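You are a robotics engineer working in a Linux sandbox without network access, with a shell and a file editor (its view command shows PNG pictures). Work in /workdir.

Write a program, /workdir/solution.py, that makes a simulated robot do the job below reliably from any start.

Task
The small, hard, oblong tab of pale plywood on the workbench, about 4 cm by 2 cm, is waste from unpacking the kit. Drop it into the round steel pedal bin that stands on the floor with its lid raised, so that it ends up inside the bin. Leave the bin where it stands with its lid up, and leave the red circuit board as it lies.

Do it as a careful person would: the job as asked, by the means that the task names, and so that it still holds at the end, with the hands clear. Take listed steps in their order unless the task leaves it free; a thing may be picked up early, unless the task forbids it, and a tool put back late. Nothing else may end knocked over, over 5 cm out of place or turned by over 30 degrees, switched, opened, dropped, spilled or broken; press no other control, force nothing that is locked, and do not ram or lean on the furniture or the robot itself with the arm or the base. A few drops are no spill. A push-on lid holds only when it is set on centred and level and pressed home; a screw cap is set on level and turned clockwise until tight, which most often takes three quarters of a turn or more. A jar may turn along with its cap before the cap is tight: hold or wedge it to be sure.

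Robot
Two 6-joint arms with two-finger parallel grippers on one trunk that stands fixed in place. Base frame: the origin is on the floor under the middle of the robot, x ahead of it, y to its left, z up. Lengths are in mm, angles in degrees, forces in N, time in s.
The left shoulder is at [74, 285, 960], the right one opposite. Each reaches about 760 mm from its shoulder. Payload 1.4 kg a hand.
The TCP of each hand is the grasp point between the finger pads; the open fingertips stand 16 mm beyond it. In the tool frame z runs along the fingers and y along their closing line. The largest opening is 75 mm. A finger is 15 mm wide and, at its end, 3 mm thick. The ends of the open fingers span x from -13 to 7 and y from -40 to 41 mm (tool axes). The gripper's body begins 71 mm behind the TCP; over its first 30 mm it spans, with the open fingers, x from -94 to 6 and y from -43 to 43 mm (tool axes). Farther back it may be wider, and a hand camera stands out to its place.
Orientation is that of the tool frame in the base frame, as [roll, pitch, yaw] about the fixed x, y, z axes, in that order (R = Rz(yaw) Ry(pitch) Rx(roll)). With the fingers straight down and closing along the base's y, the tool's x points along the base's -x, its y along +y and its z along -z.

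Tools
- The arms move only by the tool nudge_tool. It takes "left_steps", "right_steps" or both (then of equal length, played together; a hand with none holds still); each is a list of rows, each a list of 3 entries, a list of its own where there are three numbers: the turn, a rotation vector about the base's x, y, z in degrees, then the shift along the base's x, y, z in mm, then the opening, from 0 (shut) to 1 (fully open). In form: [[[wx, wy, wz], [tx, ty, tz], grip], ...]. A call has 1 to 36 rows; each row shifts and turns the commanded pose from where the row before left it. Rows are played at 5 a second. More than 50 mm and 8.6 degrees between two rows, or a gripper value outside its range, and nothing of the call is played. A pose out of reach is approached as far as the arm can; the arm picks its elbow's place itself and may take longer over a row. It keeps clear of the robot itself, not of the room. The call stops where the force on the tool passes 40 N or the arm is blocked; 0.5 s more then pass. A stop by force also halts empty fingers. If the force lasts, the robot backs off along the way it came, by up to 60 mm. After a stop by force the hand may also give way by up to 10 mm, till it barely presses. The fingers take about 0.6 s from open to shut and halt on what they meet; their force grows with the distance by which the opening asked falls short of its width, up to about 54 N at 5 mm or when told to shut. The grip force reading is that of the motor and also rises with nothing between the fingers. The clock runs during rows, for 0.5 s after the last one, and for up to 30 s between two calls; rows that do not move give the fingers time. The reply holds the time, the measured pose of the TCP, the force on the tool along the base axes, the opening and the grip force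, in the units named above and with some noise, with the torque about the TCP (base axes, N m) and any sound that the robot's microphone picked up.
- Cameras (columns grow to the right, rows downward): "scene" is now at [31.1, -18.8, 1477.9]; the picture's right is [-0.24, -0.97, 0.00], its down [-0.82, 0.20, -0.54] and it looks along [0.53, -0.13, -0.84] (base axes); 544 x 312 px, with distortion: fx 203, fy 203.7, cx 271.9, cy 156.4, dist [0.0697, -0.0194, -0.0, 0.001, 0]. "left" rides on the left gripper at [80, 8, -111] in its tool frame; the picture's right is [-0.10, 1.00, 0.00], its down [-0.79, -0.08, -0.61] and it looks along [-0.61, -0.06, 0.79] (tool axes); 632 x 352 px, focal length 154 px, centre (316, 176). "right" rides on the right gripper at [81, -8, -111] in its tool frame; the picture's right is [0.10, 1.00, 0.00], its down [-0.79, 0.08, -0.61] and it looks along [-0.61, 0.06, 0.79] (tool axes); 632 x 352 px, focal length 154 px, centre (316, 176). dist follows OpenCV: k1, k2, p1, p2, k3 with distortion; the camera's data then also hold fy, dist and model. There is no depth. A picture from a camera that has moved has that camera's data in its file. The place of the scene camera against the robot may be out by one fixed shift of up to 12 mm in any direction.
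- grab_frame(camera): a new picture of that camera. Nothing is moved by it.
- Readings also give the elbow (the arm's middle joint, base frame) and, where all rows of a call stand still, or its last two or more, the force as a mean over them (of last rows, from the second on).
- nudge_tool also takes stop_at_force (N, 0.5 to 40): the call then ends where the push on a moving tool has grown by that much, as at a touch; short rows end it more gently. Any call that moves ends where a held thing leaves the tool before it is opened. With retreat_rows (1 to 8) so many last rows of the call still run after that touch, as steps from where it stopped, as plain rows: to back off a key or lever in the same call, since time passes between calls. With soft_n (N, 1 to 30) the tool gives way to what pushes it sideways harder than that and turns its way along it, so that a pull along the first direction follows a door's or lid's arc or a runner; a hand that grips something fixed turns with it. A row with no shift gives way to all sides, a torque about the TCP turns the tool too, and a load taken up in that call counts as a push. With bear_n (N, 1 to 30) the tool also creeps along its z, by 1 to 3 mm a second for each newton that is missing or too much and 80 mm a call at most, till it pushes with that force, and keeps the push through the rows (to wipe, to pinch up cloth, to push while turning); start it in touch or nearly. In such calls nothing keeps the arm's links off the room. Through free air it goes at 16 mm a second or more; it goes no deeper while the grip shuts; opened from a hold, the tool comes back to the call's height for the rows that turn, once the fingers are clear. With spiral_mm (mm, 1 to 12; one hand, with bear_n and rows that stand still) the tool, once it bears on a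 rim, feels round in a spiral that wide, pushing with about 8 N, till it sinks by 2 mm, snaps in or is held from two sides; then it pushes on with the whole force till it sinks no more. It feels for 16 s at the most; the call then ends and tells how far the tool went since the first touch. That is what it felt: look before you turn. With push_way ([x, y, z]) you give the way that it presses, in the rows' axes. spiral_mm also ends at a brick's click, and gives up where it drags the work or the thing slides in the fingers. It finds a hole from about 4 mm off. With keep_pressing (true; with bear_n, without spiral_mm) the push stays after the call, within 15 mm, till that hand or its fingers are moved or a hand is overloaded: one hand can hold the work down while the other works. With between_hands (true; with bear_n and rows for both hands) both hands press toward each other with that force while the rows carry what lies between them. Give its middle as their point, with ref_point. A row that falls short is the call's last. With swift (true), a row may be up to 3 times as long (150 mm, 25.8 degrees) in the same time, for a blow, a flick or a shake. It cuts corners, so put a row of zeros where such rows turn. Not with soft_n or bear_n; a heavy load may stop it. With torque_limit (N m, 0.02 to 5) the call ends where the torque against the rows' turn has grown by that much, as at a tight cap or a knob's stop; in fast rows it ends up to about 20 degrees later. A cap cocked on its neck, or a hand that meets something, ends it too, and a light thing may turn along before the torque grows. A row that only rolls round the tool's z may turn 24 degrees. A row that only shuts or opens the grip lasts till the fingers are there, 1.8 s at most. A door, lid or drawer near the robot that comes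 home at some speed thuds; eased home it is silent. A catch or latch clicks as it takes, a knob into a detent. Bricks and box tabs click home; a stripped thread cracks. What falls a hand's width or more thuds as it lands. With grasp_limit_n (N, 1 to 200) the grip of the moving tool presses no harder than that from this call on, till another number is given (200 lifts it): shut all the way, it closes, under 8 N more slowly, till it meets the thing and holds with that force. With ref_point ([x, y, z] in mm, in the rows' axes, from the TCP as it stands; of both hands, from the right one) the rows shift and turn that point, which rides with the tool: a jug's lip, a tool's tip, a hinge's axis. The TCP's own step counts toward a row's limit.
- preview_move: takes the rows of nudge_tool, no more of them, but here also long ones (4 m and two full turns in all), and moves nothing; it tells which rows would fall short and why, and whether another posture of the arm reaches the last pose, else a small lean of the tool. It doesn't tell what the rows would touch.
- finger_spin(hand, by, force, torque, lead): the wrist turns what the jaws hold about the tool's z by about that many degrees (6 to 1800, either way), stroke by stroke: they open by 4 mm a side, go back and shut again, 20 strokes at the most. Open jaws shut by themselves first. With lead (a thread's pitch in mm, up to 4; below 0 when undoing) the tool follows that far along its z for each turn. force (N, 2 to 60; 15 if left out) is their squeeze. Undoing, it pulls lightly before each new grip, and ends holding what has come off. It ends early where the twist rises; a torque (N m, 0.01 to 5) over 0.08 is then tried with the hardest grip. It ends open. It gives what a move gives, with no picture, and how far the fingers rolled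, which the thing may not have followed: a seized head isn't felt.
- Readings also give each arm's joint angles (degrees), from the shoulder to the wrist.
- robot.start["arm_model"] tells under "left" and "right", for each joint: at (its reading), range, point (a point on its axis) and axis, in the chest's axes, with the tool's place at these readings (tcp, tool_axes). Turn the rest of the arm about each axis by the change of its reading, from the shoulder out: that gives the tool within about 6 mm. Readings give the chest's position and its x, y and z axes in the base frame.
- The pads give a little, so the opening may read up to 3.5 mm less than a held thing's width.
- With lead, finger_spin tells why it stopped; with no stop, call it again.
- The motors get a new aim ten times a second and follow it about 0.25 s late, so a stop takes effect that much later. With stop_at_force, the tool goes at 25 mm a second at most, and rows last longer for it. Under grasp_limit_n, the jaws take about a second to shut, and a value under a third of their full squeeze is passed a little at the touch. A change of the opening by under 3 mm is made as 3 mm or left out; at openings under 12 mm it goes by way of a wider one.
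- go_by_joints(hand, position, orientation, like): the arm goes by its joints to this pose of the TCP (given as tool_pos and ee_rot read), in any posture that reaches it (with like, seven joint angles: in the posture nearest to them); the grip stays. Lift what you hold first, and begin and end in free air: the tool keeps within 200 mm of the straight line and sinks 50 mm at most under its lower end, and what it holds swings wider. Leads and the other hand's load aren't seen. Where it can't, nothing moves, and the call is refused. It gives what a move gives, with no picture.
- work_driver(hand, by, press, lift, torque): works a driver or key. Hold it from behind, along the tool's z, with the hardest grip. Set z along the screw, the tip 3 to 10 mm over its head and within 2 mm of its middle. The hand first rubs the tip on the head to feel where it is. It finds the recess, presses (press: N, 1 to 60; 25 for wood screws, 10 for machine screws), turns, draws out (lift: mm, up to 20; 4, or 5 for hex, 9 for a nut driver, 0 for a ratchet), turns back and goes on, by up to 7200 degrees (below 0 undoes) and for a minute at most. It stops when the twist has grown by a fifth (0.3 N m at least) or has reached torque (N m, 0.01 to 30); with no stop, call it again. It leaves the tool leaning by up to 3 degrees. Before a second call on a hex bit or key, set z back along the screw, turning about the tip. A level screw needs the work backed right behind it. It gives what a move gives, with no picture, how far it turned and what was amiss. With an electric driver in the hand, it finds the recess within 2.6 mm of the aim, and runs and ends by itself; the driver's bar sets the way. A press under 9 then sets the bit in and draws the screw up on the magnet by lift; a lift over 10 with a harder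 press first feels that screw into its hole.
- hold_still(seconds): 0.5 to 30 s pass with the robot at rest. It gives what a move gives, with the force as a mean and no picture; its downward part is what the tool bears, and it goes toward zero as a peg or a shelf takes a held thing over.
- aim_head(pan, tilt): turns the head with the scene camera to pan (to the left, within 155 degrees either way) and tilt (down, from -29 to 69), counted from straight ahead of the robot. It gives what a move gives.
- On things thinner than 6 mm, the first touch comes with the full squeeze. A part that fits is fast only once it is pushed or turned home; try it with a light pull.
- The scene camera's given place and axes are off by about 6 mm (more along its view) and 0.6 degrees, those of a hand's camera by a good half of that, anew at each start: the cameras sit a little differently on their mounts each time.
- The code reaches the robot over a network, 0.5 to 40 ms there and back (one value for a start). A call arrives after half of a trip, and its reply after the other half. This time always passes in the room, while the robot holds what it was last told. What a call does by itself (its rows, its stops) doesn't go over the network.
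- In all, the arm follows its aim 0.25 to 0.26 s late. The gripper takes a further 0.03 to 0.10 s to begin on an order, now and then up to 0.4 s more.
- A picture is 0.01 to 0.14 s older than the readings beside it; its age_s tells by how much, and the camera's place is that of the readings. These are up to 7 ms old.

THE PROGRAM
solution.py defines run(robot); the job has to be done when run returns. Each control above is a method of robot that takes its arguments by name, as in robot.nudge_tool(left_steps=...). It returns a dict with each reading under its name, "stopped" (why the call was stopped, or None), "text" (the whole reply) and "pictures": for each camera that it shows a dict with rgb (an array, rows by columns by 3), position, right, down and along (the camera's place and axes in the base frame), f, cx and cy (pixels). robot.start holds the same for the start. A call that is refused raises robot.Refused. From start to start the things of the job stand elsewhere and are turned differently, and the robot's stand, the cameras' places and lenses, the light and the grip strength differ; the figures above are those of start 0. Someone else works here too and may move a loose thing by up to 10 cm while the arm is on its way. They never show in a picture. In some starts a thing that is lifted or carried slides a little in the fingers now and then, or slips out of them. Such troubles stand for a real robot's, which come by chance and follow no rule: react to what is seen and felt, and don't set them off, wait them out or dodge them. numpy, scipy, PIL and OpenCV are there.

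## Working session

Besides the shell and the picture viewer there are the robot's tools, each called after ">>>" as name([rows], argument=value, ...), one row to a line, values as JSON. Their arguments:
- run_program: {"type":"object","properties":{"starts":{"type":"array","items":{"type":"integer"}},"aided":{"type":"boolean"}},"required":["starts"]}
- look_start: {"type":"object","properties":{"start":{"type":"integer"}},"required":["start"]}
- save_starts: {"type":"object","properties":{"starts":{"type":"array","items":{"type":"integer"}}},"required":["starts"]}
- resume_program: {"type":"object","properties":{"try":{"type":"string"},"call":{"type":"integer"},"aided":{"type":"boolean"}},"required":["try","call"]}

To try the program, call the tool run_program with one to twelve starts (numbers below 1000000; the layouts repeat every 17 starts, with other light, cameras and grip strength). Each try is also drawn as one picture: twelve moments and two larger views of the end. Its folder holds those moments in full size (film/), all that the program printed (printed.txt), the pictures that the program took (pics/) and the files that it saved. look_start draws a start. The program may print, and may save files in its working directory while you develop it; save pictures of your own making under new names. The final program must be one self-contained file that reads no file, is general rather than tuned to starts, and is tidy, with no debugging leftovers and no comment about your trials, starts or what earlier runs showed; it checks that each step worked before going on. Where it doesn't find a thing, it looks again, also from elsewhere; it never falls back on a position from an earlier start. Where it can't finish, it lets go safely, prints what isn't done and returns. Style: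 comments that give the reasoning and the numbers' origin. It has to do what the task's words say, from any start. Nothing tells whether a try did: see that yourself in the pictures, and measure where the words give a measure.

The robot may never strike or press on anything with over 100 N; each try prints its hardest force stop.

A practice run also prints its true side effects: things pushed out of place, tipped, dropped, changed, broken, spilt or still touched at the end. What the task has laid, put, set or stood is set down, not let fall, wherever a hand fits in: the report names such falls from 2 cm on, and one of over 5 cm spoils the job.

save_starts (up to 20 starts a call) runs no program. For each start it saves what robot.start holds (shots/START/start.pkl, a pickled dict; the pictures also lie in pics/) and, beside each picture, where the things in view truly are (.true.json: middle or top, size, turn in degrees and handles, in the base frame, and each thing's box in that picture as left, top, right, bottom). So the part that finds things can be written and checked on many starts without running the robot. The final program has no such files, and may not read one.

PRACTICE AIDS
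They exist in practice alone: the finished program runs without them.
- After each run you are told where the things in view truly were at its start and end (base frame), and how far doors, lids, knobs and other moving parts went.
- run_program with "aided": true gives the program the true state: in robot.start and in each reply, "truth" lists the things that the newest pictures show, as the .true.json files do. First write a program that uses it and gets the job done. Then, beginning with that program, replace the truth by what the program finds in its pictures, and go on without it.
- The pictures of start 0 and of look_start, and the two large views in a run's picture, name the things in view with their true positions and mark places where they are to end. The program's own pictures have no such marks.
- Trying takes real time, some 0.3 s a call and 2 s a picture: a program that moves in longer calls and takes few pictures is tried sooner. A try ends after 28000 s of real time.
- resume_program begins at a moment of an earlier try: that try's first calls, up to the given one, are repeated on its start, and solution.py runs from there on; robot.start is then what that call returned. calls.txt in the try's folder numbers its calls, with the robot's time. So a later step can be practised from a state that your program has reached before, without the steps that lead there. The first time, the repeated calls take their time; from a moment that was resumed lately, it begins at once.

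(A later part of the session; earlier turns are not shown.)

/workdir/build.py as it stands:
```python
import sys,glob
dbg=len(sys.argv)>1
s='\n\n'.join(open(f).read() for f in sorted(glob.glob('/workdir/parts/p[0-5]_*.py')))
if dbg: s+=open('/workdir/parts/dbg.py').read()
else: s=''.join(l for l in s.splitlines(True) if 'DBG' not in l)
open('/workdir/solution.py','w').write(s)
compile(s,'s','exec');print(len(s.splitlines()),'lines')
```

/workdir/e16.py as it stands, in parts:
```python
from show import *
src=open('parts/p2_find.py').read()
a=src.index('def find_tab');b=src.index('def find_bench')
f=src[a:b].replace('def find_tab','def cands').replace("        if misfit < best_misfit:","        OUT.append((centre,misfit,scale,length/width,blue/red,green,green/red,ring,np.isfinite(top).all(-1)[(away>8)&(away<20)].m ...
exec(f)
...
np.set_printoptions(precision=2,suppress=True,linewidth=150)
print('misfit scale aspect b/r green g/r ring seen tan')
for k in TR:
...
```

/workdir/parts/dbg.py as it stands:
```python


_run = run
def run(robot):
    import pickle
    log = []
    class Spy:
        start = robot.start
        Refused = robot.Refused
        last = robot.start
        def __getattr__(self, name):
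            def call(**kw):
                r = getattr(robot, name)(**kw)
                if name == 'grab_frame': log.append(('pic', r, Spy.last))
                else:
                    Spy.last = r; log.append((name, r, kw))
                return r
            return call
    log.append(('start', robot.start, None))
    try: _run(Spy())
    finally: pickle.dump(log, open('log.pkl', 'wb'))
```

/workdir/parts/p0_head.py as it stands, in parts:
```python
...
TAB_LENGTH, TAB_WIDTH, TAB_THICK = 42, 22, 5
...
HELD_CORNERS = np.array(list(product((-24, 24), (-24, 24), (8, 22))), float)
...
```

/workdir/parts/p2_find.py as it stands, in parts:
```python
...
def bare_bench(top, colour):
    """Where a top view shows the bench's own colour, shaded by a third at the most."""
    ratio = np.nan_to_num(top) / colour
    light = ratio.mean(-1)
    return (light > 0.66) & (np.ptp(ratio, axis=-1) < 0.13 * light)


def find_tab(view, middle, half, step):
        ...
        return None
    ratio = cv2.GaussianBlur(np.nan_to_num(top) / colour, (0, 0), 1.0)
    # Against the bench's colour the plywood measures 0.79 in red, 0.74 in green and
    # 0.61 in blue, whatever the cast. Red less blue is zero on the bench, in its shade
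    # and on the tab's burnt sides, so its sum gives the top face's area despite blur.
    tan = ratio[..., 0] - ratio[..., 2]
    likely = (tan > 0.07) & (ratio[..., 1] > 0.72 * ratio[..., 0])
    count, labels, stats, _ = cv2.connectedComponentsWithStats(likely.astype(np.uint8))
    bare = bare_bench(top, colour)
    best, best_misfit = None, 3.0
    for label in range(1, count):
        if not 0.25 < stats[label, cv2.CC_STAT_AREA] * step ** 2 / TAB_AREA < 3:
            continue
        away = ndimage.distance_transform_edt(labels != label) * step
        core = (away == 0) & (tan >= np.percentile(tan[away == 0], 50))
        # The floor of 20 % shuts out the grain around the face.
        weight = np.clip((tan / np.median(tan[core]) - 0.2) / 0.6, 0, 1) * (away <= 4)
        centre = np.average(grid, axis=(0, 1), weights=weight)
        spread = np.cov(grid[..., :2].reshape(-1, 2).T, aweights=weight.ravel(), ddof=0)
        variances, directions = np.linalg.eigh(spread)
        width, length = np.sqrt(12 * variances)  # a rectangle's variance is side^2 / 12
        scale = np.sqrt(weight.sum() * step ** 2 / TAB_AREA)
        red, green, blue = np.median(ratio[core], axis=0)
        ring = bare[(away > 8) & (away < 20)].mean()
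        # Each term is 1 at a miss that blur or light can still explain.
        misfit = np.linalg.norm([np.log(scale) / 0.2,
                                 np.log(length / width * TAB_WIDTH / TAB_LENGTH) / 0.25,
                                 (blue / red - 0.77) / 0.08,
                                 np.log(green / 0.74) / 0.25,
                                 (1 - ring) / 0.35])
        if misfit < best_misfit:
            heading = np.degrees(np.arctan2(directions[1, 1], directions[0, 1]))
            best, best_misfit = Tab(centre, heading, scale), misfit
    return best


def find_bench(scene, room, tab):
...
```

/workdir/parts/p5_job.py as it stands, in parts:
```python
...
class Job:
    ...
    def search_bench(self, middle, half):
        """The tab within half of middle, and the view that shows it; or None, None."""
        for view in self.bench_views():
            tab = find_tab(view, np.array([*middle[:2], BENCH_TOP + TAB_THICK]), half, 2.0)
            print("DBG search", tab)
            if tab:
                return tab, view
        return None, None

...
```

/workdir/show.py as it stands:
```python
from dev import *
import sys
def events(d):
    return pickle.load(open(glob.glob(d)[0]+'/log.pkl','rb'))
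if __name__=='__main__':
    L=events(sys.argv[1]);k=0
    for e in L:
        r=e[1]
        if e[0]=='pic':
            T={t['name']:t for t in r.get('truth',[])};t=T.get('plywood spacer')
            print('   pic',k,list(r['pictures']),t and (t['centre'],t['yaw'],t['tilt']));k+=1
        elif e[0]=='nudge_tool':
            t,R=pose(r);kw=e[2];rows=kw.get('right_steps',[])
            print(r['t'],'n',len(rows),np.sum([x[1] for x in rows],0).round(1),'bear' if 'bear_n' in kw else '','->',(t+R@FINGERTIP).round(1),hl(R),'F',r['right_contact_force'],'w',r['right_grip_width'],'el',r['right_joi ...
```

```bash
cd /workdir && python3 - <<'E'
s=open('parts/p2_find.py').read()
a=s.index("        red, green, blue = np.median(ratio[core], axis=0)");b=s.index("        if misfit < best_misfit:")
s=s[:a]+'''        red, green, blue = np.median(ratio[core], axis=0)
        # Bare bench must lie round it; the hand's shadow may dim both alike.
        ring = ratio[(away > 8) & (away < 20)]
        light = np.percentile(ring.mean(1), 70) + 1e-3
        # Each term is 1 at a miss that blur or light can still explain. Green against red
        # tells it from the white print on the red board, which blurs to pink (0.8).
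        misfit = np.linalg.norm([np.log(scale) / 0.15,
                                 np.log(length / width * TAB_WIDTH / TAB_LENGTH) / 0.22,
                                 (blue / red - 0.77) / 0.055,
                                 max(abs(green / red - 0.95) - 0.03, 0) / 0.03,
                                 np.log(green / light / 0.78) / 0.2,
                                 min(np.log(light / 0.7), 0) / 0.25,
                                 (1 - bare_bench(ring, light).mean()) / 0.4])
'''+s[b:]
s=s.replace("    bare = bare_bench(top, colour)\n    best, best_misfit = None, 3.0","    best, best_misfit = None, 2.4")
open('parts/p2_find.py','w').write(s)
s=open('e16.py').read()
s=s.replace("green,green/red,ring,np.isfinite(top).all(-1)[(away>8)&(away<20)].mean(),float(np.median(tan[core]))","green/light,green/red,bare_bench(ring,light).mean(),light,colour.max()").replace("ring seen tan","ring light benchmax").replace("[:22]","[:12]")
open('e16.py','w').write(s)
E
python3 e16.py; python3 build.py dbg
```

```text
misfit scale aspect b/r green g/r ring light benchmax
scene true 56
[[  0.36   0.96   1.25   0.78   0.71   0.93   0.55   0.79 150.  ]
 [  0.49   0.98   1.53   0.78   0.73   0.93   0.64   0.86 157.22]
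 [  0.86   1.04   1.71   0.8    0.77   0.94   1.     0.95 190.96]
 [  1.32   1.08   1.82   0.82   0.8    0.95   1.     0.99 219.55]
 [  2.18   1.08   1.89   0.82   0.81   0.95   1.     0.99 233.44]]
   T 102 [523. -73.] [  2.18   0.96   1.25   0.79   0.73   0.94   0.67   0.87 208.95]
   T 120 [576. -53.] [  1.33   1.07   1.53   0.81   0.77   0.94   1.     0.97 195.94]
   T 137 [575. -53.] [  1.32   1.07   1.52   0.81   0.78   0.94   1.     0.98 213.53]
   T 9 [525.  -7.] [  1.28   1.05   1.58   0.8    0.71   0.94   0.83   0.9  159.59]
   T 15 [410. -66.] [  1.17   1.01   1.89   0.79   0.77   0.94   0.55   0.85 181.09]
false 67
   F 109 [772. 339.] [  1.26   1.08   2.07   0.74   0.94   0.92   1.     1.03 190.97]
   F 7 [767. 338.] [  1.45   1.06   1.89   0.72   0.96   0.91   1.     1.06 196.69]
   F 8 [696. 343.] [  1.65   0.92   2.48   0.74   0.93   0.92   1.     1.05 190.95]
   F 126 [793. 342.] [  2.6    0.93   2.37   0.66   0.87   0.88   1.     1.04 211.58]
   F 124 [820. 189.] [  2.65   0.81   1.68   0.89   0.74   0.94   1.     1.12 188.31]
   F 1 [838. 170.] [  2.87   0.74   1.55   0.86   0.67   0.93   1.     1.16 197.16]
   F 100 [884. -34.] [  2.96   0.86   1.85   0.92   0.88   0.92   0.93   1.28 206.09]
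   F 139 [849. 129.] [  2.96   0.71   1.69   0.86   0.67   0.92   1.     1.11 197.8 ]
   F 133 [875.  41.] [  2.97   1.08   1.71   0.92   0.93   0.93   0.85   1.42 179.38]
   F 105 [853. 129.] [  2.97   0.7    1.68   0.85   0.67   0.93   1.     1.14 150.  ]
   F 119 [787. 130.] [  2.98   0.72   1.54   0.86   0.75   0.93   1.     1.13 177.89]
   F 6 [829. 125.] [  3.02   0.72   1.64   0.88   0.72   0.94   1.     1.15 187.88]
hand true 68
[[  0.15   0.8    1.59   0.72   0.52   0.91   0.49   0.68 165.8 ]
 [  0.2    0.88   1.7    0.72   0.6    0.91   0.57   0.7  174.91]
 [  0.69   1.02   1.91   0.75   0.79   0.92   0.98   0.95 214.47]
 [  1.76   1.08   2.08   0.8    0.94   0.98   1.     1.04 254.53]
 [  2.14   1.09   2.19   0.82   0.98   0.99   1.     1.08 254.65]]
   T tart29:6 [640. -64.] [  2.14   0.8    1.93   0.72   0.82   0.94   0.49   0.92 254.3 ]
   T tart17:6 [512. -64.] [  2.08   1.06   1.98   0.76   0.52   0.93   0.84   0.89 221.03]
   T tart29:4 [524.  35.] [  1.76   0.88   1.59   0.79   0.98   0.99   0.8    1.   254.24]
   T start3:17 [560. -19.] [  1.66   1.05   2.08   0.73   0.59   0.92   0.84   0.72 215.11]
   T start4:3 [527. -41.] [  1.52   1.07   1.96   0.75   0.6    0.92   0.8    0.81 177.  ]
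false 8
   F tart29:5 [ 635. -183.] [  2.82   1.01   1.63   0.9    1.     0.98   0.9    0.71 254.44]
   F tart29:5 [ 710. -151.] [  2.83   0.97   1.95   0.9    1.03   0.98   1.     0.72 254.44]
   F tart29:6 [381. 105.] [  3.06   1.12   2.17   0.91   1.     0.97   1.     0.87 254.3 ]
   F tart29:4 [381. 126.] [  3.07   1.14   2.22   0.91   0.97   0.97   1.     0.88 254.24]
   F tart29:3 [ 749. -181.] [  3.32   0.87   1.4    0.91   1.03   0.98   1.     0.73 254.53]
   F tart29:4 [636. -72.] [  3.65   0.9    1.36   0.93   1.02   1.     0.99   0.98 254.24]
   F tart29:7 [364. 201.] [  3.7    1.27   2.8    0.92   0.97   0.97   1.     0.9  254.22]
   F tart29:3 [ 732. -206.] [  3.91   1.4    2.27   0.9    1.05   0.98   0.54   0.72 254.53]
947 lines
```

>>> run_program(starts=[200,201,202,203,204,205,206,207,29,12,211,212], aided=true)

```text
start 200: the program crashed; ended at 15 s after 15 calls; force stops 0; side effects: none; picture: runs/015_start200/film.png
truly, at the start (base frame, mm): plywood spacer middle [459.0, -71.0, 762.0], turned 167.0 degrees; pedal bin middle [530.0, -380.0, 172.0], turned -175.0 degrees; heater board middle [611.0, 47.0, 761.0], turned 6.0 degrees; brass wool tip cleaner middle [735.0, 355.0, 781.0], turned -90.0 degrees; solder wick reel middle [733.0, 244.0, 764.0], turned -80.0 degrees; iron rest middle [790.0, 435.0, 793.0], turned -90.0 degrees
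truly, at the end (base frame, mm): plywood spacer middle [476.0, 21.0, 762.0], turned 165.0 degrees; pedal bin middle [530.0, -380.0, 172.0], turned -175.0 degrees; heater board middle [611.0, 47.0, 761.0], turned 6.0 degrees; hot plate dial middle [742.0, -22.0, 812.0], turned to 0.0 degrees (shut 0.0, open 240.0); hot plate switch middle [726.0, 60.0, 812.0], slid to 0.0 (shut 0.0, open 12.0); flux jar lid middle [750.0, 130.0, 792.0], turned -90.0 degrees; flux jar middle [750.0, 130.0, 777.0], turned -90.0 degrees; reflow hot plate middle [810.0, 10.0, 792.0], turned -90.0 degrees; brass wool tip cleaner middle [735.0, 355.0, 781.0], turned -90.0 degrees; solder wick reel middle [733.0, 244.0, 764.0], turned -80.0 degrees; iron rest middle [790.0, 435.0, 793.0], turned -90.0 degrees
truly, parts that move: pedal bin lid turns from 0 (shut) to 94 (open) degrees: 94 at the start, 94 to 94 on the way, 94 at the end; hot plate dial turns from 0 (shut) to 240 (open) degrees: 0 at the start, 0 to 0 on the way, 0 at the end; hot plate switch slides from 0 (shut) to 12 (open) mm: 0 at the start, 0 to 0 on the way, 0 at the end
DBG search Tab(middle=array([470.97714279, -76.18627465, 765.        ]), heading=np.float64(166.66126596050006), scale=np.float32(1.0480285))
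DBG bin [ 531. -383.  345.] 276.0 179 76
DBG spot [471. -76. 859.] [457. -64.] 166 1.03
DBG spot [462. -64. 854.] [457. -64.] 166 1.04
Traceback (most recent call last):
  File "solution.py", line 946, in run
    try: _run(Spy())
         ~~~~^^^^^^^
  File "solution.py", line 922, in run
    job.do()
    ~~~~~~^^
  File "solution.py", line 899, in do
    held, tab = self.pick_up(tab)
                ~~~~~~~~~~~~^^^^^
  File "solution.py", line 819, in pick_up
    ready, tab = self.straddle(tab, grip)
                 ~~~~~~~~~~~~~^^^^^^^^^^^
  File "solution.py", line 799, in straddle
    before, tab = tab, self.spot(tab.middle, bench_height)
                       ~~~~~~~~~^^^^^^^^^^^^^^^^^^^^^^^^^^
  File "solution.py", line 761, in spot
    view = self.hand.look(over_bench=True)
  File "solution.py", line 614, in look
    view.mask_own_hand(tcp, read, self.width, self.holding)
    ~~~~~~~~~~~~~~~~~~^^^^^^^^^^^^^^^^^^^^^^^^^^^^^^^^^^^^^
  File "solution.py", line 133, in mask_own_hand
    parts = [finger, finger * [1, -1, 1], BODY_CORNERS] + [HELD_CORNERS] * holding
                                                          ~~~~~~~~~~~~~~~^~~~~~~~~
TypeError: can't multiply sequence by non-int of type 'numpy.bool'

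start 201: the program crashed; ended at 13 s after 12 calls; force stops 0; side effects: none; picture: runs/015_start201/film.png
truly, at the start (base frame, mm): plywood spacer middle [495.0, -45.0, 762.0], turned -87.0 degrees; pedal bin middle [451.0, -387.0, 172.0], turned 25.0 degrees; heater board middle [553.0, 241.0, 761.0], turned -165.0 degrees; brass wool tip cleaner middle [685.0, 405.0, 781.0], turned -90.0 degrees; solder wick reel middle [683.0, 294.0, 764.0], turned -80.0 degrees; iron rest middle [740.0, 485.0, 793.0], turned -90.0 degrees; flux jar lid middle [700.0, 180.0, 792.0], turned -90.0 degrees; flux jar middle [700.0, 180.0, 777.0], turned -90.0 degrees; hot plate switch middle [676.0, 110.0, 812.0], slid to 0.0 (shut 0.0, open 12.0)
truly, at the end (base frame, mm): plywood spacer middle [495.0, -45.0, 762.0], turned -87.0 degrees; pedal bin middle [451.0, -387.0, 172.0], turned 25.0 degrees; heater board middle [553.0, 241.0, 761.0], turned -165.0 degrees; hot plate dial middle [692.0, 28.0, 812.0], turned to 0.0 degrees (shut 0.0, open 240.0); hot plate switch middle [676.0, 110.0, 812.0], slid to 0.0 (shut 0.0, open 12.0); reflow hot plate middle [760.0, 60.0, 792.0], turned -90.0 degrees; flux jar lid middle [700.0, 180.0, 792.0], turned -90.0 degrees; flux jar middle [700.0, 180.0, 777.0], turned -90.0 degrees; brass wool tip cleaner middle [685.0, 405.0, 781.0], turned -90.0 degrees; solder wick reel middle [683.0, 294.0, 764.0], turned -80.0 degrees; iron rest middle [740.0, 485.0, 793.0], turned -90.0 degrees; pedal bin lid middle [388.0, -253.0, 474.0], turned to 94.0 degrees (shut 0.0, open 94.0); flux brush middle [846.0, 175.0, 763.0], turned 180.0 degrees
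truly, parts that move: hot plate switch slides from 0 (shut) to 12 (open) mm: 0 at the start, 0 to 0 on the way, 0 at the end; pedal bin lid turns from 0 (shut) to 94 (open) degrees: 94 at the start, 94 to 94 on the way, 94 at the end; hot plate dial turns from 0 (shut) to 240 (open) degrees: 0 at the start, 0 to 0 on the way, 0 at the end
DBG search Tab(middle=array([501.73208751, -43.53701009, 765.        ]), heading=np.float64(90.67677219922007), scale=np.float32(1.0637779))
DBG bin [ 447. -393.  345.] 111.0 128 41
DBG spot [505. -48. 860.] [494. -37.] 92 1.04
Traceback (most recent call last):
  File "solution.py", line 946, in run
    try: _run(Spy())
         ~~~~^^^^^^^
  File "solution.py", line 922, in run
    job.do()
    ~~~~~~^^
  File "solution.py", line 899, in do
    held, tab = self.pick_up(tab)
                ~~~~~~~~~~~~^^^^^
  File "solution.py", line 819, in pick_up
    ready, tab = self.straddle(tab, grip)
                 ~~~~~~~~~~~~~^^^^^^^^^^^
  File "solution.py", line 799, in straddle
    before, tab = tab, self.spot(tab.middle, bench_height)
                       ~~~~~~~~~^^^^^^^^^^^^^^^^^^^^^^^^^^
  File "solution.py", line 761, in spot
    view = self.hand.look(over_bench=True)
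  File "solution.py", line 614, in look
    view.mask_own_hand(tcp, read, self.width, self.holding)
    ~~~~~~~~~~~~~~~~~~^^^^^^^^^^^^^^^^^^^^^^^^^^^^^^^^^^^^^
  File "solution.py", line 133, in mask_own_hand
    parts = [finger, finger * [1, -1, 1], BODY_CORNERS] + [HELD_CORNERS] * holding
                                                          ~~~~~~~~~~~~~~~^~~~~~~~~
TypeError: can't multiply sequence by non-int of type 'numpy.bool'

start 202: the program crashed; ended at 17 s after 15 calls; force stops 0; side effects: none; picture: runs/015_start202/film.png
truly, at the start (base frame, mm): plywood spacer middle [407.0, -72.0, 762.0], turned 148.0 degrees; pedal bin middle [475.0, -296.0, 172.0], turned -17.0 degrees; heater board middle [455.0, 144.0, 761.0], turned 9.0 degrees; hot plate switch middle [676.0, 60.0, 812.0], slid to 0.0 (shut 0.0, open 12.0)
truly, at the end (base frame, mm): plywood spacer middle [407.0, -72.0, 762.0], turned 148.0 degrees; pedal bin middle [475.0, -296.0, 172.0], turned -17.0 degrees; heater board middle [455.0, 144.0, 761.0], turned 9.0 degrees; hot plate dial middle [692.0, -22.0, 812.0], turned to 0.0 degrees (shut 0.0, open 240.0); hot plate switch middle [676.0, 60.0, 812.0], slid to 0.0 (shut 0.0, open 12.0); pedal bin lid middle [517.0, -154.0, 474.0], turned to 94.0 degrees (shut 0.0, open 94.0); flux jar lid middle [700.0, 130.0, 792.0], turned -90.0 degrees; flux jar middle [700.0, 130.0, 777.0], turned -90.0 degrees; reflow hot plate middle [760.0, 10.0, 792.0], turned -90.0 degrees; solder wick reel middle [683.0, 244.0, 764.0], turned -80.0 degrees; brass wool tip cleaner middle [685.0, 355.0, 781.0], turned -90.0 degrees
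truly, parts that move: hot plate switch slides from 0 (shut) to 12 (open) mm: 0 at the start, 0 to 0 on the way, 0 at the end; hot plate dial turns from 0 (shut) to 240 (open) degrees: 0 at the start, 0 to 0 on the way, 0 at the end; pedal bin lid turns from 0 (shut) to 94 (open) degrees: 94 at the start, 94 to 94 on the way, 94 at the end
DBG search Tab(middle=array([410.98651381, -73.30304904, 765.        ]), heading=np.float64(147.36257082023678), scale=np.float32(1.0554645))
DBG bin [ 472. -296.  345.] 72.0 110 41
DBG spot [413. -73. 858.] [403. -70.] 147 1.03
Traceback (most recent call last):
  File "solution.py", line 946, in run
    try: _run(Spy())
         ~~~~^^^^^^^
  File "solution.py", line 922, in run
    job.do()
    ~~~~~~^^
  File "solution.py", line 899, in do
    held, tab = self.pick_up(tab)
                ~~~~~~~~~~~~^^^^^
  File "solution.py", line 819, in pick_up
    ready, tab = self.straddle(tab, grip)
                 ~~~~~~~~~~~~~^^^^^^^^^^^
  File "solution.py", line 799, in straddle
    before, tab = tab, self.spot(tab.middle, bench_height)
                       ~~~~~~~~~^^^^^^^^^^^^^^^^^^^^^^^^^^
  File "solution.py", line 761, in spot
    view = self.hand.look(over_bench=True)
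  File "solution.py", line 614, in look
    view.mask_own_hand(tcp, read, self.width, self.holding)
    ~~~~~~~~~~~~~~~~~~^^^^^^^^^^^^^^^^^^^^^^^^^^^^^^^^^^^^^
  File "solution.py", line 133, in mask_own_hand
    parts = [finger, finger * [1, -1, 1], BODY_CORNERS] + [HELD_CORNERS] * holding
                                                          ~~~~~~~~~~~~~~~^~~~~~~~~
TypeError: can't multiply sequence by non-int of type 'numpy.bool'

start 203: the program crashed; ended at 14 s after 15 calls; force stops 0; side effects: none; picture: runs/015_start203/film.png
truly, at the start (base frame, mm): plywood spacer middle [571.0, -101.0, 762.0], turned 95.0 degrees; pedal bin middle [469.0, -407.0, 172.0], turned -141.0 degrees; heater board middle [531.0, 35.0, 761.0], turned 153.0 degrees; brass wool tip cleaner middle [735.0, 355.0, 781.0], turned -90.0 degrees; solder wick reel middle [733.0, 244.0, 764.0], turned -80.0 degrees; iron rest middle [790.0, 435.0, 793.0], turned -90.0 degrees; flux jar lid middle [750.0, 130.0, 792.0], turned -90.0 degrees
truly, at the end (base frame, mm): plywood spacer middle [571.0, -101.0, 762.0], turned 95.0 degrees; pedal bin middle [469.0, -407.0, 172.0], turned -141.0 degrees; heater board middle [531.0, 35.0, 761.0], turned 153.0 degrees; hot plate dial middle [742.0, -22.0, 812.0], turned to 0.0 degrees (shut 0.0, open 240.0); hot plate switch middle [726.0, 60.0, 812.0], slid to 0.0 (shut 0.0, open 12.0); reflow hot plate middle [810.0, 10.0, 792.0], turned -90.0 degrees; flux jar lid middle [750.0, 130.0, 792.0], turned -90.0 degrees; flux jar middle [750.0, 130.0, 777.0], turned -90.0 degrees; brass wool tip cleaner middle [735.0, 355.0, 781.0], turned -90.0 degrees; solder wick reel middle [733.0, 244.0, 764.0], turned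 -80.0 degrees; flux brush middle [897.0, 125.0, 763.0], turned 180.0 degrees; iron rest middle [790.0, 435.0, 793.0], turned -90.0 degrees; reflow hot plate cord middle [994.0, -46.0, 769.0]
truly, parts that move: pedal bin lid turns from 0 (shut) to 94 (open) degrees: 94 at the start, 94 to 94 on the way, 94 at the end; hot plate dial turns from 0 (shut) to 240 (open) degrees: 0 at the start, 0 to 0 on the way, 0 at the end; hot plate switch slides from 0 (shut) to 12 (open) mm: 0 at the start, 0 to 0 on the way, 0 at the end
DBG search Tab(middle=array([ 594.23039196, -106.46737043,  765.        ]), heading=np.float64(95.90319263582117), scale=np.float32(1.0476389))
DBG bin [ 469. -410.  345.] 312.0 191 36
DBG spot [ 594. -108.  861.] [ 571. -103.] 94 1.01
DBG spot [ 574. -102.  852.] [571. -98.] 93 1.01
Traceback (most recent call last):
  File "solution.py", line 946, in run
    try: _run(Spy())
         ~~~~^^^^^^^
  File "solution.py", line 922, in run
    job.do()
    ~~~~~~^^
  File "solution.py", line 899, in do
    held, tab = self.pick_up(tab)
                ~~~~~~~~~~~~^^^^^
  File "solution.py", line 819, in pick_up
    ready, tab = self.straddle(tab, grip)
                 ~~~~~~~~~~~~~^^^^^^^^^^^
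  File "solution.py", line 799, in straddle
    before, tab = tab, self.spot(tab.middle, bench_height)
                       ~~~~~~~~~^^^^^^^^^^^^^^^^^^^^^^^^^^
  File "solution.py", line 761, in spot
    view = self.hand.look(over_bench=True)
  File "solution.py", line 614, in look
    view.mask_own_hand(tcp, read, self.width, self.holding)
    ~~~~~~~~~~~~~~~~~~^^^^^^^^^^^^^^^^^^^^^^^^^^^^^^^^^^^^^
  File "solution.py", line 133, in mask_own_hand
    parts = [finger, finger * [1, -1, 1], BODY_CORNERS] + [HELD_CORNERS] * holding
                                                          ~~~~~~~~~~~~~~~^~~~~~~~~
TypeError: can't multiply sequence by non-int of type 'numpy.bool'

start 204: the program crashed; ended at 14 s after 12 calls; force stops 0; side effects: none; picture: runs/015_start204/film.png
truly, at the start (base frame, mm): plywood spacer middle [514.0, -68.0, 762.0], turned -85.0 degrees; pedal bin middle [435.0, -324.0, 172.0], turned -13.0 degrees; heater board middle [483.0, 113.0, 761.0], turned -171.0 degrees; brass wool tip cleaner middle [685.0, 355.0, 781.0], turned -90.0 degrees; solder wick reel middle [683.0, 244.0, 764.0], turned -80.0 degrees; iron rest middle [740.0, 435.0, 793.0], turned -90.0 degrees; flux jar lid middle [700.0, 130.0, 792.0], turned -90.0 degrees; flux jar middle [700.0, 130.0, 777.0], turned -90.0 degrees; solder reel middle [771.0, 509.0, 774.0], turned -168.0 degrees
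truly, at the end (base frame, mm): plywood spacer middle [496.0, -19.0, 762.0], turned -82.0 degrees; pedal bin middle [435.0, -324.0, 172.0], turned -13.0 degrees; heater board middle [483.0, 113.0, 761.0], turned -171.0 degrees; hot plate dial middle [692.0, -22.0, 812.0], turned to 0.0 degrees (shut 0.0, open 240.0); hot plate switch middle [676.0, 60.0, 812.0], slid to 0.0 (shut 0.0, open 12.0); reflow hot plate middle [760.0, 10.0, 792.0], turned -90.0 degrees; flux jar lid middle [700.0, 130.0, 792.0], turned -90.0 degrees; flux jar middle [700.0, 130.0, 777.0], turned -90.0 degrees; brass wool tip cleaner middle [685.0, 355.0, 781.0], turned -90.0 degrees; pedal bin lid middle [469.0, -180.0, 474.0], turned to 94.0 degrees (shut 0.0, open 94.0); solder wick reel middle [683.0, 244.0, 764.0], turned -80.0 degrees; iron rest middle [740.0, 435.0, 793.0], turned -90.0 degrees; flux brush middle [847.0, 125.0, 763.0], turned 180.0 degrees; reflow hot plate cord middle [944.0, -46.0, 769.0]; solder reel middle [771.0, 509.0, 774.0], turned -168.0 degrees
truly, parts that move: pedal bin lid turns from 0 (shut) to 94 (open) degrees: 94 at the start, 94 to 94 on the way, 94 at the end; hot plate dial turns from 0 (shut) to 240 (open) degrees: 0 at the start, 0 to 0 on the way, 0 at the end; hot plate switch slides from 0 (shut) to 12 (open) mm: 0 at the start, 0 to 0 on the way, 0 at the end
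DBG search Tab(middle=array([525.72463662, -63.38653872, 765.        ]), heading=np.float64(97.23469530319072), scale=np.float32(1.0451708))
DBG bin [ 436. -327.  345.] 78.0 121 44
DBG spot [529. -67. 860.] [511. -64.] 94 1.01
Traceback (most recent call last):
  File "solution.py", line 946, in run
    try: _run(Spy())
         ~~~~^^^^^^^
  File "solution.py", line 922, in run
    job.do()
    ~~~~~~^^
  File "solution.py", line 899, in do
    held, tab = self.pick_up(tab)
                ~~~~~~~~~~~~^^^^^
  File "solution.py", line 819, in pick_up
    ready, tab = self.straddle(tab, grip)
                 ~~~~~~~~~~~~~^^^^^^^^^^^
  File "solution.py", line 799, in straddle
    before, tab = tab, self.spot(tab.middle, bench_height)
                       ~~~~~~~~~^^^^^^^^^^^^^^^^^^^^^^^^^^
  File "solution.py", line 761, in spot
    view = self.hand.look(over_bench=True)
  File "solution.py", line 614, in look
    view.mask_own_hand(tcp, read, self.width, self.holding)
    ~~~~~~~~~~~~~~~~~~^^^^^^^^^^^^^^^^^^^^^^^^^^^^^^^^^^^^^
  File "solution.py", line 133, in mask_own_hand
    parts = [finger, finger * [1, -1, 1], BODY_CORNERS] + [HELD_CORNERS] * holding
                                                          ~~~~~~~~~~~~~~~^~~~~~~~~
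TypeError: can't multiply sequence by non-int of type 'numpy.bool'

start 205: the program crashed; ended at 14 s after 12 calls; force stops 0; side effects: none; picture: runs/015_start205/film.png
truly, at the start (base frame, mm): plywood spacer middle [571.0, -53.0, 762.0], turned 82.0 degrees; pedal bin middle [475.0, -389.0, 172.0], turned -140.0 degrees; heater board middle [511.0, 86.0, 761.0], turned -43.0 degrees; brass wool tip cleaner middle [735.0, 405.0, 781.0], turned -90.0 degrees; solder wick reel middle [733.0, 294.0, 764.0], turned -80.0 degrees; iron rest middle [790.0, 485.0, 793.0], turned -90.0 degrees; flux jar lid middle [750.0, 180.0, 792.0], turned -90.0 degrees; flux jar middle [750.0, 180.0, 777.0], turned -90.0 degrees
truly, at the end (base frame, mm): plywood spacer middle [571.0, -53.0, 762.0], turned 82.0 degrees; pedal bin middle [475.0, -389.0, 172.0], turned -140.0 degrees; heater board middle [511.0, 86.0, 761.0], turned -43.0 degrees; hot plate dial middle [742.0, 28.0, 812.0], turned to 0.0 degrees (shut 0.0, open 240.0); hot plate switch middle [726.0, 110.0, 812.0], slid to 0.0 (shut 0.0, open 12.0); reflow hot plate middle [810.0, 60.0, 792.0], turned -90.0 degrees; flux jar lid middle [750.0, 180.0, 792.0], turned -90.0 degrees; flux jar middle [750.0, 180.0, 777.0], turned -90.0 degrees; brass wool tip cleaner middle [735.0, 405.0, 781.0], turned -90.0 degrees; solder wick reel middle [733.0, 294.0, 764.0], turned -80.0 degrees; flux brush middle [896.0, 175.0, 763.0], turned 180.0 degrees; reflow hot plate cord middle [994.0, 4.0, 769.0]; iron rest middle [790.0, 485.0, 793.0], turned -90.0 degrees
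truly, parts that move: pedal bin lid turns from 0 (shut) to 94 (open) degrees: 94 at the start, 94 to 94 on the way, 94 at the end; hot plate dial turns from 0 (shut) to 240 (open) degrees: 0 at the start, 0 to 0 on the way, 0 at the end; hot plate switch slides from 0 (shut) to 12 (open) mm: 0 at the start, 0 to 0 on the way, 0 at the end
DBG search Tab(middle=array([580.5155749, -59.3270469, 765.       ]), heading=np.float64(81.7163417356931), scale=np.float32(1.0288554))
DBG bin [ 472. -393.  345.] 312.0 174 36
DBG spot [584. -64. 863.] [572. -50.] 82 1.03
Traceback (most recent call last):
  File "solution.py", line 946, in run
    try: _run(Spy())
         ~~~~^^^^^^^
  File "solution.py", line 922, in run
    job.do()
    ~~~~~~^^
  File "solution.py", line 899, in do
    held, tab = self.pick_up(tab)
                ~~~~~~~~~~~~^^^^^
  File "solution.py", line 819, in pick_up
    ready, tab = self.straddle(tab, grip)
                 ~~~~~~~~~~~~~^^^^^^^^^^^
  File "solution.py", line 799, in straddle
    before, tab = tab, self.spot(tab.middle, bench_height)
                       ~~~~~~~~~^^^^^^^^^^^^^^^^^^^^^^^^^^
  File "solution.py", line 761, in spot
    view = self.hand.look(over_bench=True)
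  File "solution.py", line 614, in look
    view.mask_own_hand(tcp, read, self.width, self.holding)
    ~~~~~~~~~~~~~~~~~~^^^^^^^^^^^^^^^^^^^^^^^^^^^^^^^^^^^^^
  File "solution.py", line 133, in mask_own_hand
    parts = [finger, finger * [1, -1, 1], BODY_CORNERS] + [HELD_CORNERS] * holding
                                                          ~~~~~~~~~~~~~~~^~~~~~~~~
TypeError: can't multiply sequence by non-int of type 'numpy.bool'

start 206: the program crashed; ended at 13 s after 13 calls; force stops 0; side effects: none; picture: runs/015_start206/film.png
truly, at the start (base frame, mm): plywood spacer middle [440.0, 39.0, 762.0], turned -11.0 degrees; pedal bin middle [470.0, -221.0, 172.0], turned -138.0 degrees; heater board middle [562.0, 209.0, 761.0], turned 126.0 degrees; brass wool tip cleaner middle [685.0, 405.0, 781.0], turned -90.0 degrees
truly, at the end (base frame, mm): plywood spacer middle [440.0, 39.0, 762.0], turned -11.0 degrees; pedal bin middle [470.0, -221.0, 172.0], turned -138.0 degrees; heater board middle [562.0, 209.0, 761.0], turned 126.0 degrees; flux jar lid middle [700.0, 180.0, 792.0], turned -90.0 degrees; reflow hot plate middle [760.0, 60.0, 792.0], turned -90.0 degrees; solder wick reel middle [683.0, 294.0, 764.0], turned -80.0 degrees; flux brush middle [847.0, 175.0, 763.0], turned 180.0 degrees; brass wool tip cleaner middle [685.0, 405.0, 781.0], turned -90.0 degrees
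truly, parts that move: hot plate dial turns from 0 (shut) to 240 (open) degrees: 0 at the start, 0 to 0 on the way, 0 at the end; pedal bin lid turns from 0 (shut) to 94 (open) degrees: 94 at the start, 94 to 94 on the way, 94 at the end; hot plate switch slides from 0 (shut) to 12 (open) mm: 0 at the start, 0 to 0 on the way, 0 at the end
DBG search Tab(middle=array([438.83528196,  45.01446025, 765.        ]), heading=np.float64(168.29584203598995), scale=np.float32(1.0384607))
DBG bin [ 469. -218.  345.] 312.0 166 50
DBG spot [440.  44. 862.] [441.  45.] 168 1.03
Traceback (most recent call last):
  File "solution.py", line 946, in run
    try: _run(Spy())
         ~~~~^^^^^^^
  File "solution.py", line 922, in run
    job.do()
    ~~~~~~^^
  File "solution.py", line 899, in do
    held, tab = self.pick_up(tab)
                ~~~~~~~~~~~~^^^^^
  File "solution.py", line 819, in pick_up
    ready, tab = self.straddle(tab, grip)
                 ~~~~~~~~~~~~~^^^^^^^^^^^
  File "solution.py", line 799, in straddle
    before, tab = tab, self.spot(tab.middle, bench_height)
                       ~~~~~~~~~^^^^^^^^^^^^^^^^^^^^^^^^^^
  File "solution.py", line 761, in spot
    view = self.hand.look(over_bench=True)
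  File "solution.py", line 614, in look
    view.mask_own_hand(tcp, read, self.width, self.holding)
    ~~~~~~~~~~~~~~~~~~^^^^^^^^^^^^^^^^^^^^^^^^^^^^^^^^^^^^^
  File "solution.py", line 133, in mask_own_hand
    parts = [finger, finger * [1, -1, 1], BODY_CORNERS] + [HELD_CORNERS] * holding
                                                          ~~~~~~~~~~~~~~~^~~~~~~~~
TypeError: can't multiply sequence by non-int of type 'numpy.bool'

start 207: the program crashed; ended at 14 s after 14 calls; force stops 0; side effects: none; picture: runs/015_start207/film.png
truly, at the start (base frame, mm): plywood spacer middle [508.0, -98.0, 762.0], turned 152.0 degrees; pedal bin middle [459.0, -371.0, 172.0], turned 97.0 degrees; heater board middle [584.0, 79.0, 761.0], turned 173.0 degrees; brass wool tip cleaner middle [735.0, 355.0, 781.0], turned -90.0 degrees; solder wick reel middle [733.0, 244.0, 764.0], turned -80.0 degrees; iron rest middle [790.0, 435.0, 793.0], turned -90.0 degrees; flux jar lid middle [750.0, 130.0, 792.0], turned -90.0 degrees
truly, at the end (base frame, mm): plywood spacer middle [508.0, -98.0, 762.0], turned 152.0 degrees; pedal bin middle [459.0, -371.0, 172.0], turned 97.0 degrees; heater board middle [584.0, 79.0, 761.0], turned 173.0 degrees; hot plate dial middle [742.0, -22.0, 812.0], turned to 0.0 degrees (shut 0.0, open 240.0); hot plate switch middle [726.0, 60.0, 812.0], slid to 0.0 (shut 0.0, open 12.0); reflow hot plate middle [810.0, 10.0, 792.0], turned -90.0 degrees; flux jar lid middle [750.0, 130.0, 792.0], turned -90.0 degrees; flux jar middle [750.0, 130.0, 777.0], turned -90.0 degrees; brass wool tip cleaner middle [735.0, 355.0, 781.0], turned -90.0 degrees; solder wick reel middle [733.0, 244.0, 764.0], turned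 -80.0 degrees; iron rest middle [790.0, 435.0, 793.0], turned -90.0 degrees
truly, parts that move: pedal bin lid turns from 0 (shut) to 94 (open) degrees: 94 at the start, 94 to 94 on the way, 94 at the end; hot plate dial turns from 0 (shut) to 240 (open) degrees: 0 at the start, 0 to 0 on the way, 0 at the end; hot plate switch slides from 0 (shut) to 12 (open) mm: 0 at the start, 0 to 0 on the way, 0 at the end
DBG search Tab(middle=array([531.10434877, -96.84005135, 765.        ]), heading=np.float64(151.01501277548354), scale=np.float32(1.0353928))
DBG bin [ 453. -372.  345.] 186.0 57 1
DBG spot [533. -99. 860.] [501. -96.] 149 1.02
DBG spot [501. -93. 850.] [ 506. -100.] 151 1.04
Traceback (most recent call last):
  File "solution.py", line 946, in run
    try: _run(Spy())
         ~~~~^^^^^^^
  File "solution.py", line 922, in run
    job.do()
    ~~~~~~^^
  File "solution.py", line 899, in do
    held, tab = self.pick_up(tab)
                ~~~~~~~~~~~~^^^^^
  File "solution.py", line 819, in pick_up
    ready, tab = self.straddle(tab, grip)
                 ~~~~~~~~~~~~~^^^^^^^^^^^
  File "solution.py", line 799, in straddle
    before, tab = tab, self.spot(tab.middle, bench_height)
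                       ~~~~~~~~~^^^^^^^^^^^^^^^^^^^^^^^^^^
  File "solution.py", line 761, in spot
    view = self.hand.look(over_bench=True)
  File "solution.py", line 614, in look
    view.mask_own_hand(tcp, read, self.width, self.holding)
    ~~~~~~~~~~~~~~~~~~^^^^^^^^^^^^^^^^^^^^^^^^^^^^^^^^^^^^^
  File "solution.py", line 133, in mask_own_hand
    parts = [finger, finger * [1, -1, 1], BODY_CORNERS] + [HELD_CORNERS] * holding
                                                          ~~~~~~~~~~~~~~~^~~~~~~~~
TypeError: can't multiply sequence by non-int of type 'numpy.bool'

start 29: the program crashed; ended at 15 s after 14 calls; force stops 0; side effects: none; picture: runs/015_start29/film.png
truly, at the start (base frame, mm): plywood spacer middle [556.0, -45.0, 762.0], turned -41.0 degrees; pedal bin middle [397.0, -164.0, 172.0], turned -174.0 degrees; heater board middle [578.0, 123.0, 761.0], turned -113.0 degrees
truly, at the end (base frame, mm): plywood spacer middle [556.0, -45.0, 762.0], turned -41.0 degrees; pedal bin middle [397.0, -164.0, 172.0], turned -174.0 degrees; heater board middle [578.0, 123.0, 761.0], turned -113.0 degrees; hot plate dial middle [742.0, 28.0, 812.0], turned to 0.0 degrees (shut 0.0, open 240.0); hot plate switch middle [726.0, 110.0, 812.0], slid to 0.0 (shut 0.0, open 12.0); reflow hot plate middle [810.0, 60.0, 792.0], turned -90.0 degrees; flux jar lid middle [750.0, 180.0, 792.0], turned -90.0 degrees; flux jar middle [750.0, 180.0, 777.0], turned -90.0 degrees; solder wick reel middle [733.0, 294.0, 764.0], turned -80.0 degrees; flux brush middle [897.0, 175.0, 763.0], turned 180.0 degrees; pedal bin lid middle [411.0, -311.0, 474.0], turned to 94.0 degrees (shut 0.0, open 94.0); reflow hot plate cord middle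 [994.0, 4.0, 769.0]
truly, parts that move: pedal bin lid turns from 0 (shut) to 94 (open) degrees: 94 at the start, 94 to 94 on the way, 94 at the end; hot plate dial turns from 0 (shut) to 240 (open) degrees: 0 at the start, 0 to 0 on the way, 0 at the end; hot plate switch slides from 0 (shut) to 12 (open) mm: 0 at the start, 0 to 0 on the way, 0 at the end
DBG search Tab(middle=array([558.6954517 , -32.36820423, 765.        ]), heading=np.float64(141.7803484362542), scale=np.float32(1.0573837))
DBG bin [ 398. -159.  345.] 279.0 134 61
DBG spot [562. -31. 860.] [557. -41.] 139 1.01
Traceback (most recent call last):
  File "solution.py", line 946, in run
    try: _run(Spy())
         ~~~~^^^^^^^
  File "solution.py", line 922, in run
    job.do()
    ~~~~~~^^
  File "solution.py", line 899, in do
    held, tab = self.pick_up(tab)
                ~~~~~~~~~~~~^^^^^
  File "solution.py", line 819, in pick_up
    ready, tab = self.straddle(tab, grip)
                 ~~~~~~~~~~~~~^^^^^^^^^^^
  File "solution.py", line 799, in straddle
    before, tab = tab, self.spot(tab.middle, bench_height)
                       ~~~~~~~~~^^^^^^^^^^^^^^^^^^^^^^^^^^
  File "solution.py", line 761, in spot
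    view = self.hand.look(over_bench=True)
  File "solution.py", line 614, in look
    view.mask_own_hand(tcp, read, self.width, self.holding)
    ~~~~~~~~~~~~~~~~~~^^^^^^^^^^^^^^^^^^^^^^^^^^^^^^^^^^^^^
  File "solution.py", line 133, in mask_own_hand
    parts = [finger, finger * [1, -1, 1], BODY_CORNERS] + [HELD_CORNERS] * holding
                                                          ~~~~~~~~~~~~~~~^~~~~~~~~
TypeError: can't multiply sequence by non-int of type 'numpy.bool'

start 12: the program crashed; ended at 14 s after 13 calls; force stops 0; side effects: none; picture: runs/015_start12/film.png
truly, at the start (base frame, mm): plywood spacer middle [556.0, -45.0, 762.0], turned -41.0 degrees; pedal bin middle [397.0, -164.0, 172.0], turned -174.0 degrees; heater board middle [578.0, 123.0, 761.0], turned -113.0 degrees
truly, at the end (base frame, mm): plywood spacer middle [556.0, -45.0, 762.0], turned -41.0 degrees; pedal bin middle [397.0, -164.0, 172.0], turned -174.0 degrees; heater board middle [578.0, 123.0, 761.0], turned -113.0 degrees; hot plate dial middle [742.0, 28.0, 812.0], turned to 0.0 degrees (shut 0.0, open 240.0); hot plate switch middle [726.0, 110.0, 812.0], slid to 0.0 (shut 0.0, open 12.0); reflow hot plate middle [810.0, 60.0, 792.0], turned -90.0 degrees; flux jar lid middle [750.0, 180.0, 792.0], turned -90.0 degrees; flux jar middle [750.0, 180.0, 777.0], turned -90.0 degrees; solder wick reel middle [733.0, 294.0, 764.0], turned -80.0 degrees; flux brush middle [896.0, 175.0, 763.0], turned 180.0 degrees; brass wool tip cleaner middle [735.0, 405.0, 781.0], turned -90.0 degrees; pedal bin lid middle [411.0, -311.0, 474.0], turned to 94.0 degrees (shut 0.0, open 94.0); reflow hot plate cord middle [994.0, 4.0, 769.0]
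truly, parts that move: pedal bin lid turns from 0 (shut) to 94 (open) degrees: 94 at the start, 94 to 94 on the way, 94 at the end; hot plate dial turns from 0 (shut) to 240 (open) degrees: 0 at the start, 0 to 0 on the way, 0 at the end; hot plate switch slides from 0 (shut) to 12 (open) mm: 0 at the start, 0 to 0 on the way, 0 at the end
DBG search Tab(middle=array([562.45413962, -54.03176064, 765.        ]), heading=np.float64(140.62704373558168), scale=np.float32(1.0281569))
DBG bin [ 393. -163.  345.] 279.0 187 60
DBG spot [565. -54. 860.] [554. -50.] 138 1.04
Traceback (most recent call last):
  File "solution.py", line 946, in run
    try: _run(Spy())
         ~~~~^^^^^^^
  File "solution.py", line 922, in run
    job.do()
    ~~~~~~^^
  File "solution.py", line 899, in do
    held, tab = self.pick_up(tab)
                ~~~~~~~~~~~~^^^^^
  File "solution.py", line 819, in pick_up
    ready, tab = self.straddle(tab, grip)
                 ~~~~~~~~~~~~~^^^^^^^^^^^
  File "solution.py", line 799, in straddle
    before, tab = tab, self.spot(tab.middle, bench_height)
                       ~~~~~~~~~^^^^^^^^^^^^^^^^^^^^^^^^^^
  File "solution.py", line 761, in spot
    view = self.hand.look(over_bench=True)
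  File "solution.py", line 614, in look
    view.mask_own_hand(tcp, read, self.width, self.holding)
    ~~~~~~~~~~~~~~~~~~^^^^^^^^^^^^^^^^^^^^^^^^^^^^^^^^^^^^^
  File "solution.py", line 133, in mask_own_hand
    parts = [finger, finger * [1, -1, 1], BODY_CORNERS] + [HELD_CORNERS] * holding
                                                          ~~~~~~~~~~~~~~~^~~~~~~~~
TypeError: can't multiply sequence by non-int of type 'numpy.bool'

start 211: the program crashed; ended at 15 s after 15 calls; force stops 0; side effects: none; picture: runs/015_start211/film.png
truly, at the start (base frame, mm): plywood spacer middle [497.0, 10.0, 762.0], turned 71.0 degrees; pedal bin middle [515.0, -256.0, 172.0], turned 122.0 degrees; heater board middle [636.0, 167.0, 761.0], turned 35.0 degrees
truly, at the end (base frame, mm): plywood spacer middle [497.0, 10.0, 762.0], turned 71.0 degrees; pedal bin middle [515.0, -256.0, 172.0], turned 122.0 degrees; heater board middle [636.0, 167.0, 761.0], turned 35.0 degrees; hot plate dial middle [792.0, 78.0, 812.0], turned to 0.0 degrees (shut 0.0, open 240.0); hot plate switch middle [776.0, 160.0, 812.0], slid to 0.0 (shut 0.0, open 12.0); flux jar lid middle [800.0, 230.0, 792.0], turned -90.0 degrees; flux jar middle [800.0, 230.0, 777.0], turned -90.0 degrees; reflow hot plate middle [860.0, 110.0, 792.0], turned -90.0 degrees; solder wick reel middle [783.0, 344.0, 764.0], turned -80.0 degrees
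truly, parts that move: pedal bin lid turns from 0 (shut) to 94 (open) degrees: 94 at the start, 94 to 94 on the way, 94 at the end; hot plate dial turns from 0 (shut) to 240 (open) degrees: 0 at the start, 0 to 0 on the way, 0 at the end; hot plate switch slides from 0 (shut) to 12 (open) mm: 0 at the start, 0 to 0 on the way, 0 at the end
DBG search Tab(middle=array([512.04127735,   2.39180806, 765.        ]), heading=np.float64(68.5595884482968), scale=np.float32(1.0265594))
DBG bin [ 518. -254.  345.] 216.0 65 9
DBG spot [519.   1. 862.] [494.  23.] 69 1.05
DBG spot [494.  23. 852.] [494.  22.] 69 1.05
Traceback (most recent call last):
  File "solution.py", line 946, in run
    try: _run(Spy())
         ~~~~^^^^^^^
  File "solution.py", line 922, in run
    job.do()
    ~~~~~~^^
  File "solution.py", line 899, in do
    held, tab = self.pick_up(tab)
                ~~~~~~~~~~~~^^^^^
  File "solution.py", line 819, in pick_up
    ready, tab = self.straddle(tab, grip)
                 ~~~~~~~~~~~~~^^^^^^^^^^^
  File "solution.py", line 799, in straddle
    before, tab = tab, self.spot(tab.middle, bench_height)
                       ~~~~~~~~~^^^^^^^^^^^^^^^^^^^^^^^^^^
  File "solution.py", line 761, in spot
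    view = self.hand.look(over_bench=True)
  File "solution.py", line 614, in look
    view.mask_own_hand(tcp, read, self.width, self.holding)
    ~~~~~~~~~~~~~~~~~~^^^^^^^^^^^^^^^^^^^^^^^^^^^^^^^^^^^^^
  File "solution.py", line 133, in mask_own_hand
    parts = [finger, finger * [1, -1, 1], BODY_CORNERS] + [HELD_CORNERS] * holding
                                                          ~~~~~~~~~~~~~~~^~~~~~~~~
TypeError: can't multiply sequence by non-int of type 'numpy.bool'

start 212: the program crashed; ended at 12 s after 12 calls; force stops 0; side effects: none; picture: runs/015_start212/film.png
truly, at the start (base frame, mm): plywood spacer middle [507.0, 8.0, 762.0], turned -9.0 degrees; pedal bin middle [438.0, -293.0, 172.0], turned -104.0 degrees; heater board middle [567.0, 368.0, 761.0], turned 163.0 degrees; brass wool tip cleaner middle [685.0, 455.0, 781.0], turned -90.0 degrees; solder wick reel middle [683.0, 344.0, 764.0], turned -80.0 degrees; flux jar lid middle [700.0, 230.0, 792.0], turned -90.0 degrees; iron rest middle [740.0, 535.0, 793.0], turned -90.0 degrees; flux jar middle [700.0, 230.0, 777.0], turned -90.0 degrees
truly, at the end (base frame, mm): plywood spacer middle [507.0, 8.0, 762.0], turned -9.0 degrees; pedal bin middle [438.0, -293.0, 172.0], turned -104.0 degrees; heater board middle [567.0, 368.0, 761.0], turned 163.0 degrees; hot plate dial middle [692.0, 78.0, 812.0], turned to 0.0 degrees (shut 0.0, open 240.0); hot plate switch middle [676.0, 160.0, 812.0], slid to 0.0 (shut 0.0, open 12.0); reflow hot plate middle [760.0, 110.0, 792.0], turned -90.0 degrees; flux jar lid middle [700.0, 230.0, 792.0], turned -90.0 degrees; flux jar middle [700.0, 230.0, 777.0], turned -90.0 degrees; brass wool tip cleaner middle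 [685.0, 455.0, 781.0], turned -90.0 degrees; solder wick reel middle [683.0, 344.0, 764.0], turned -80.0 degrees; iron rest middle [740.0, 535.0, 793.0], turned -90.0 degrees; flux brush middle [847.0, 225.0, 763.0], turned 180.0 degrees; reflow hot plate cord middle [944.0, 54.0, 769.0]
truly, parts that move: pedal bin lid turns from 0 (shut) to 94 (open) degrees: 94 at the start, 94 to 94 on the way, 94 at the end; hot plate switch slides from 0 (shut) to 12 (open) mm: 0 at the start, 0 to 0 on the way, 0 at the end; hot plate dial turns from 0 (shut) to 240 (open) degrees: 0 at the start, 0 to 0 on the way, 0 at the end
DBG search Tab(middle=array([509.7004659 ,   6.68462364, 765.        ]), heading=np.float64(172.59199407491494), scale=np.float32(0.99456704))
DBG bin [ 436. -294.  345.] 345.0 165 21
DBG spot [513.   7. 860.] [502.  11.] 171 1.07
Traceback (most recent call last):
  File "solution.py", line 946, in run
    try: _run(Spy())
         ~~~~^^^^^^^
  File "solution.py", line 922, in run
    job.do()
    ~~~~~~^^
  File "solution.py", line 899, in do
    held, tab = self.pick_up(tab)
                ~~~~~~~~~~~~^^^^^
  File "solution.py", line 819, in pick_up
    ready, tab = self.straddle(tab, grip)
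                 ~~~~~~~~~~~~~^^^^^^^^^^^
  File "solution.py", line 799, in straddle
    before, tab = tab, self.spot(tab.middle, bench_height)
                       ~~~~~~~~~^^^^^^^^^^^^^^^^^^^^^^^^^^
  File "solution.py", line 761, in spot
    view = self.hand.look(over_bench=True)
  File "solution.py", line 614, in look
    view.mask_own_hand(tcp, read, self.width, self.holding)
    ~~~~~~~~~~~~~~~~~~^^^^^^^^^^^^^^^^^^^^^^^^^^^^^^^^^^^^^
  File "solution.py", line 133, in mask_own_hand
    parts = [finger, finger * [1, -1, 1], BODY_CORNERS] + [HELD_CORNERS] * holding
                                                          ~~~~~~~~~~~~~~~^~~~~~~~~
TypeError: can't multiply sequence by non-int of type 'numpy.bool'
```

```bash
cd /workdir && python3 - <<'E'
s=open('parts/p1_view.py').read()
s=s.replace('''BODY_CORNERS] + [HELD_CORNERS] * holding
        for corners in parts:''','''BODY_CORNERS]
        for corners in parts + ([HELD_CORNERS] if holding else []):''')
open('parts/p1_view.py','w').write(s)
s=open('parts/dbg.py').read()
s=s.replace("_run = run\n","""import builtins
def print(*a):
    with open('dbg.txt', 'a') as f: builtins.print(*a, file=f)
    if not str(a[0]).startswith('DBG'): builtins.print(*a)
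_run = run
""")
open('parts/dbg.py','w').write(s)
s=open('parts/p5_job.py').read()
s=s.replace('print("DBG search", tab)','print("DBG search", tab and tab.middle.round())')
open('parts/p5_job.py','w').write(s)
E
python3 build.py dbg; rm -rf runs/015_*
```

```text
951 lines
```

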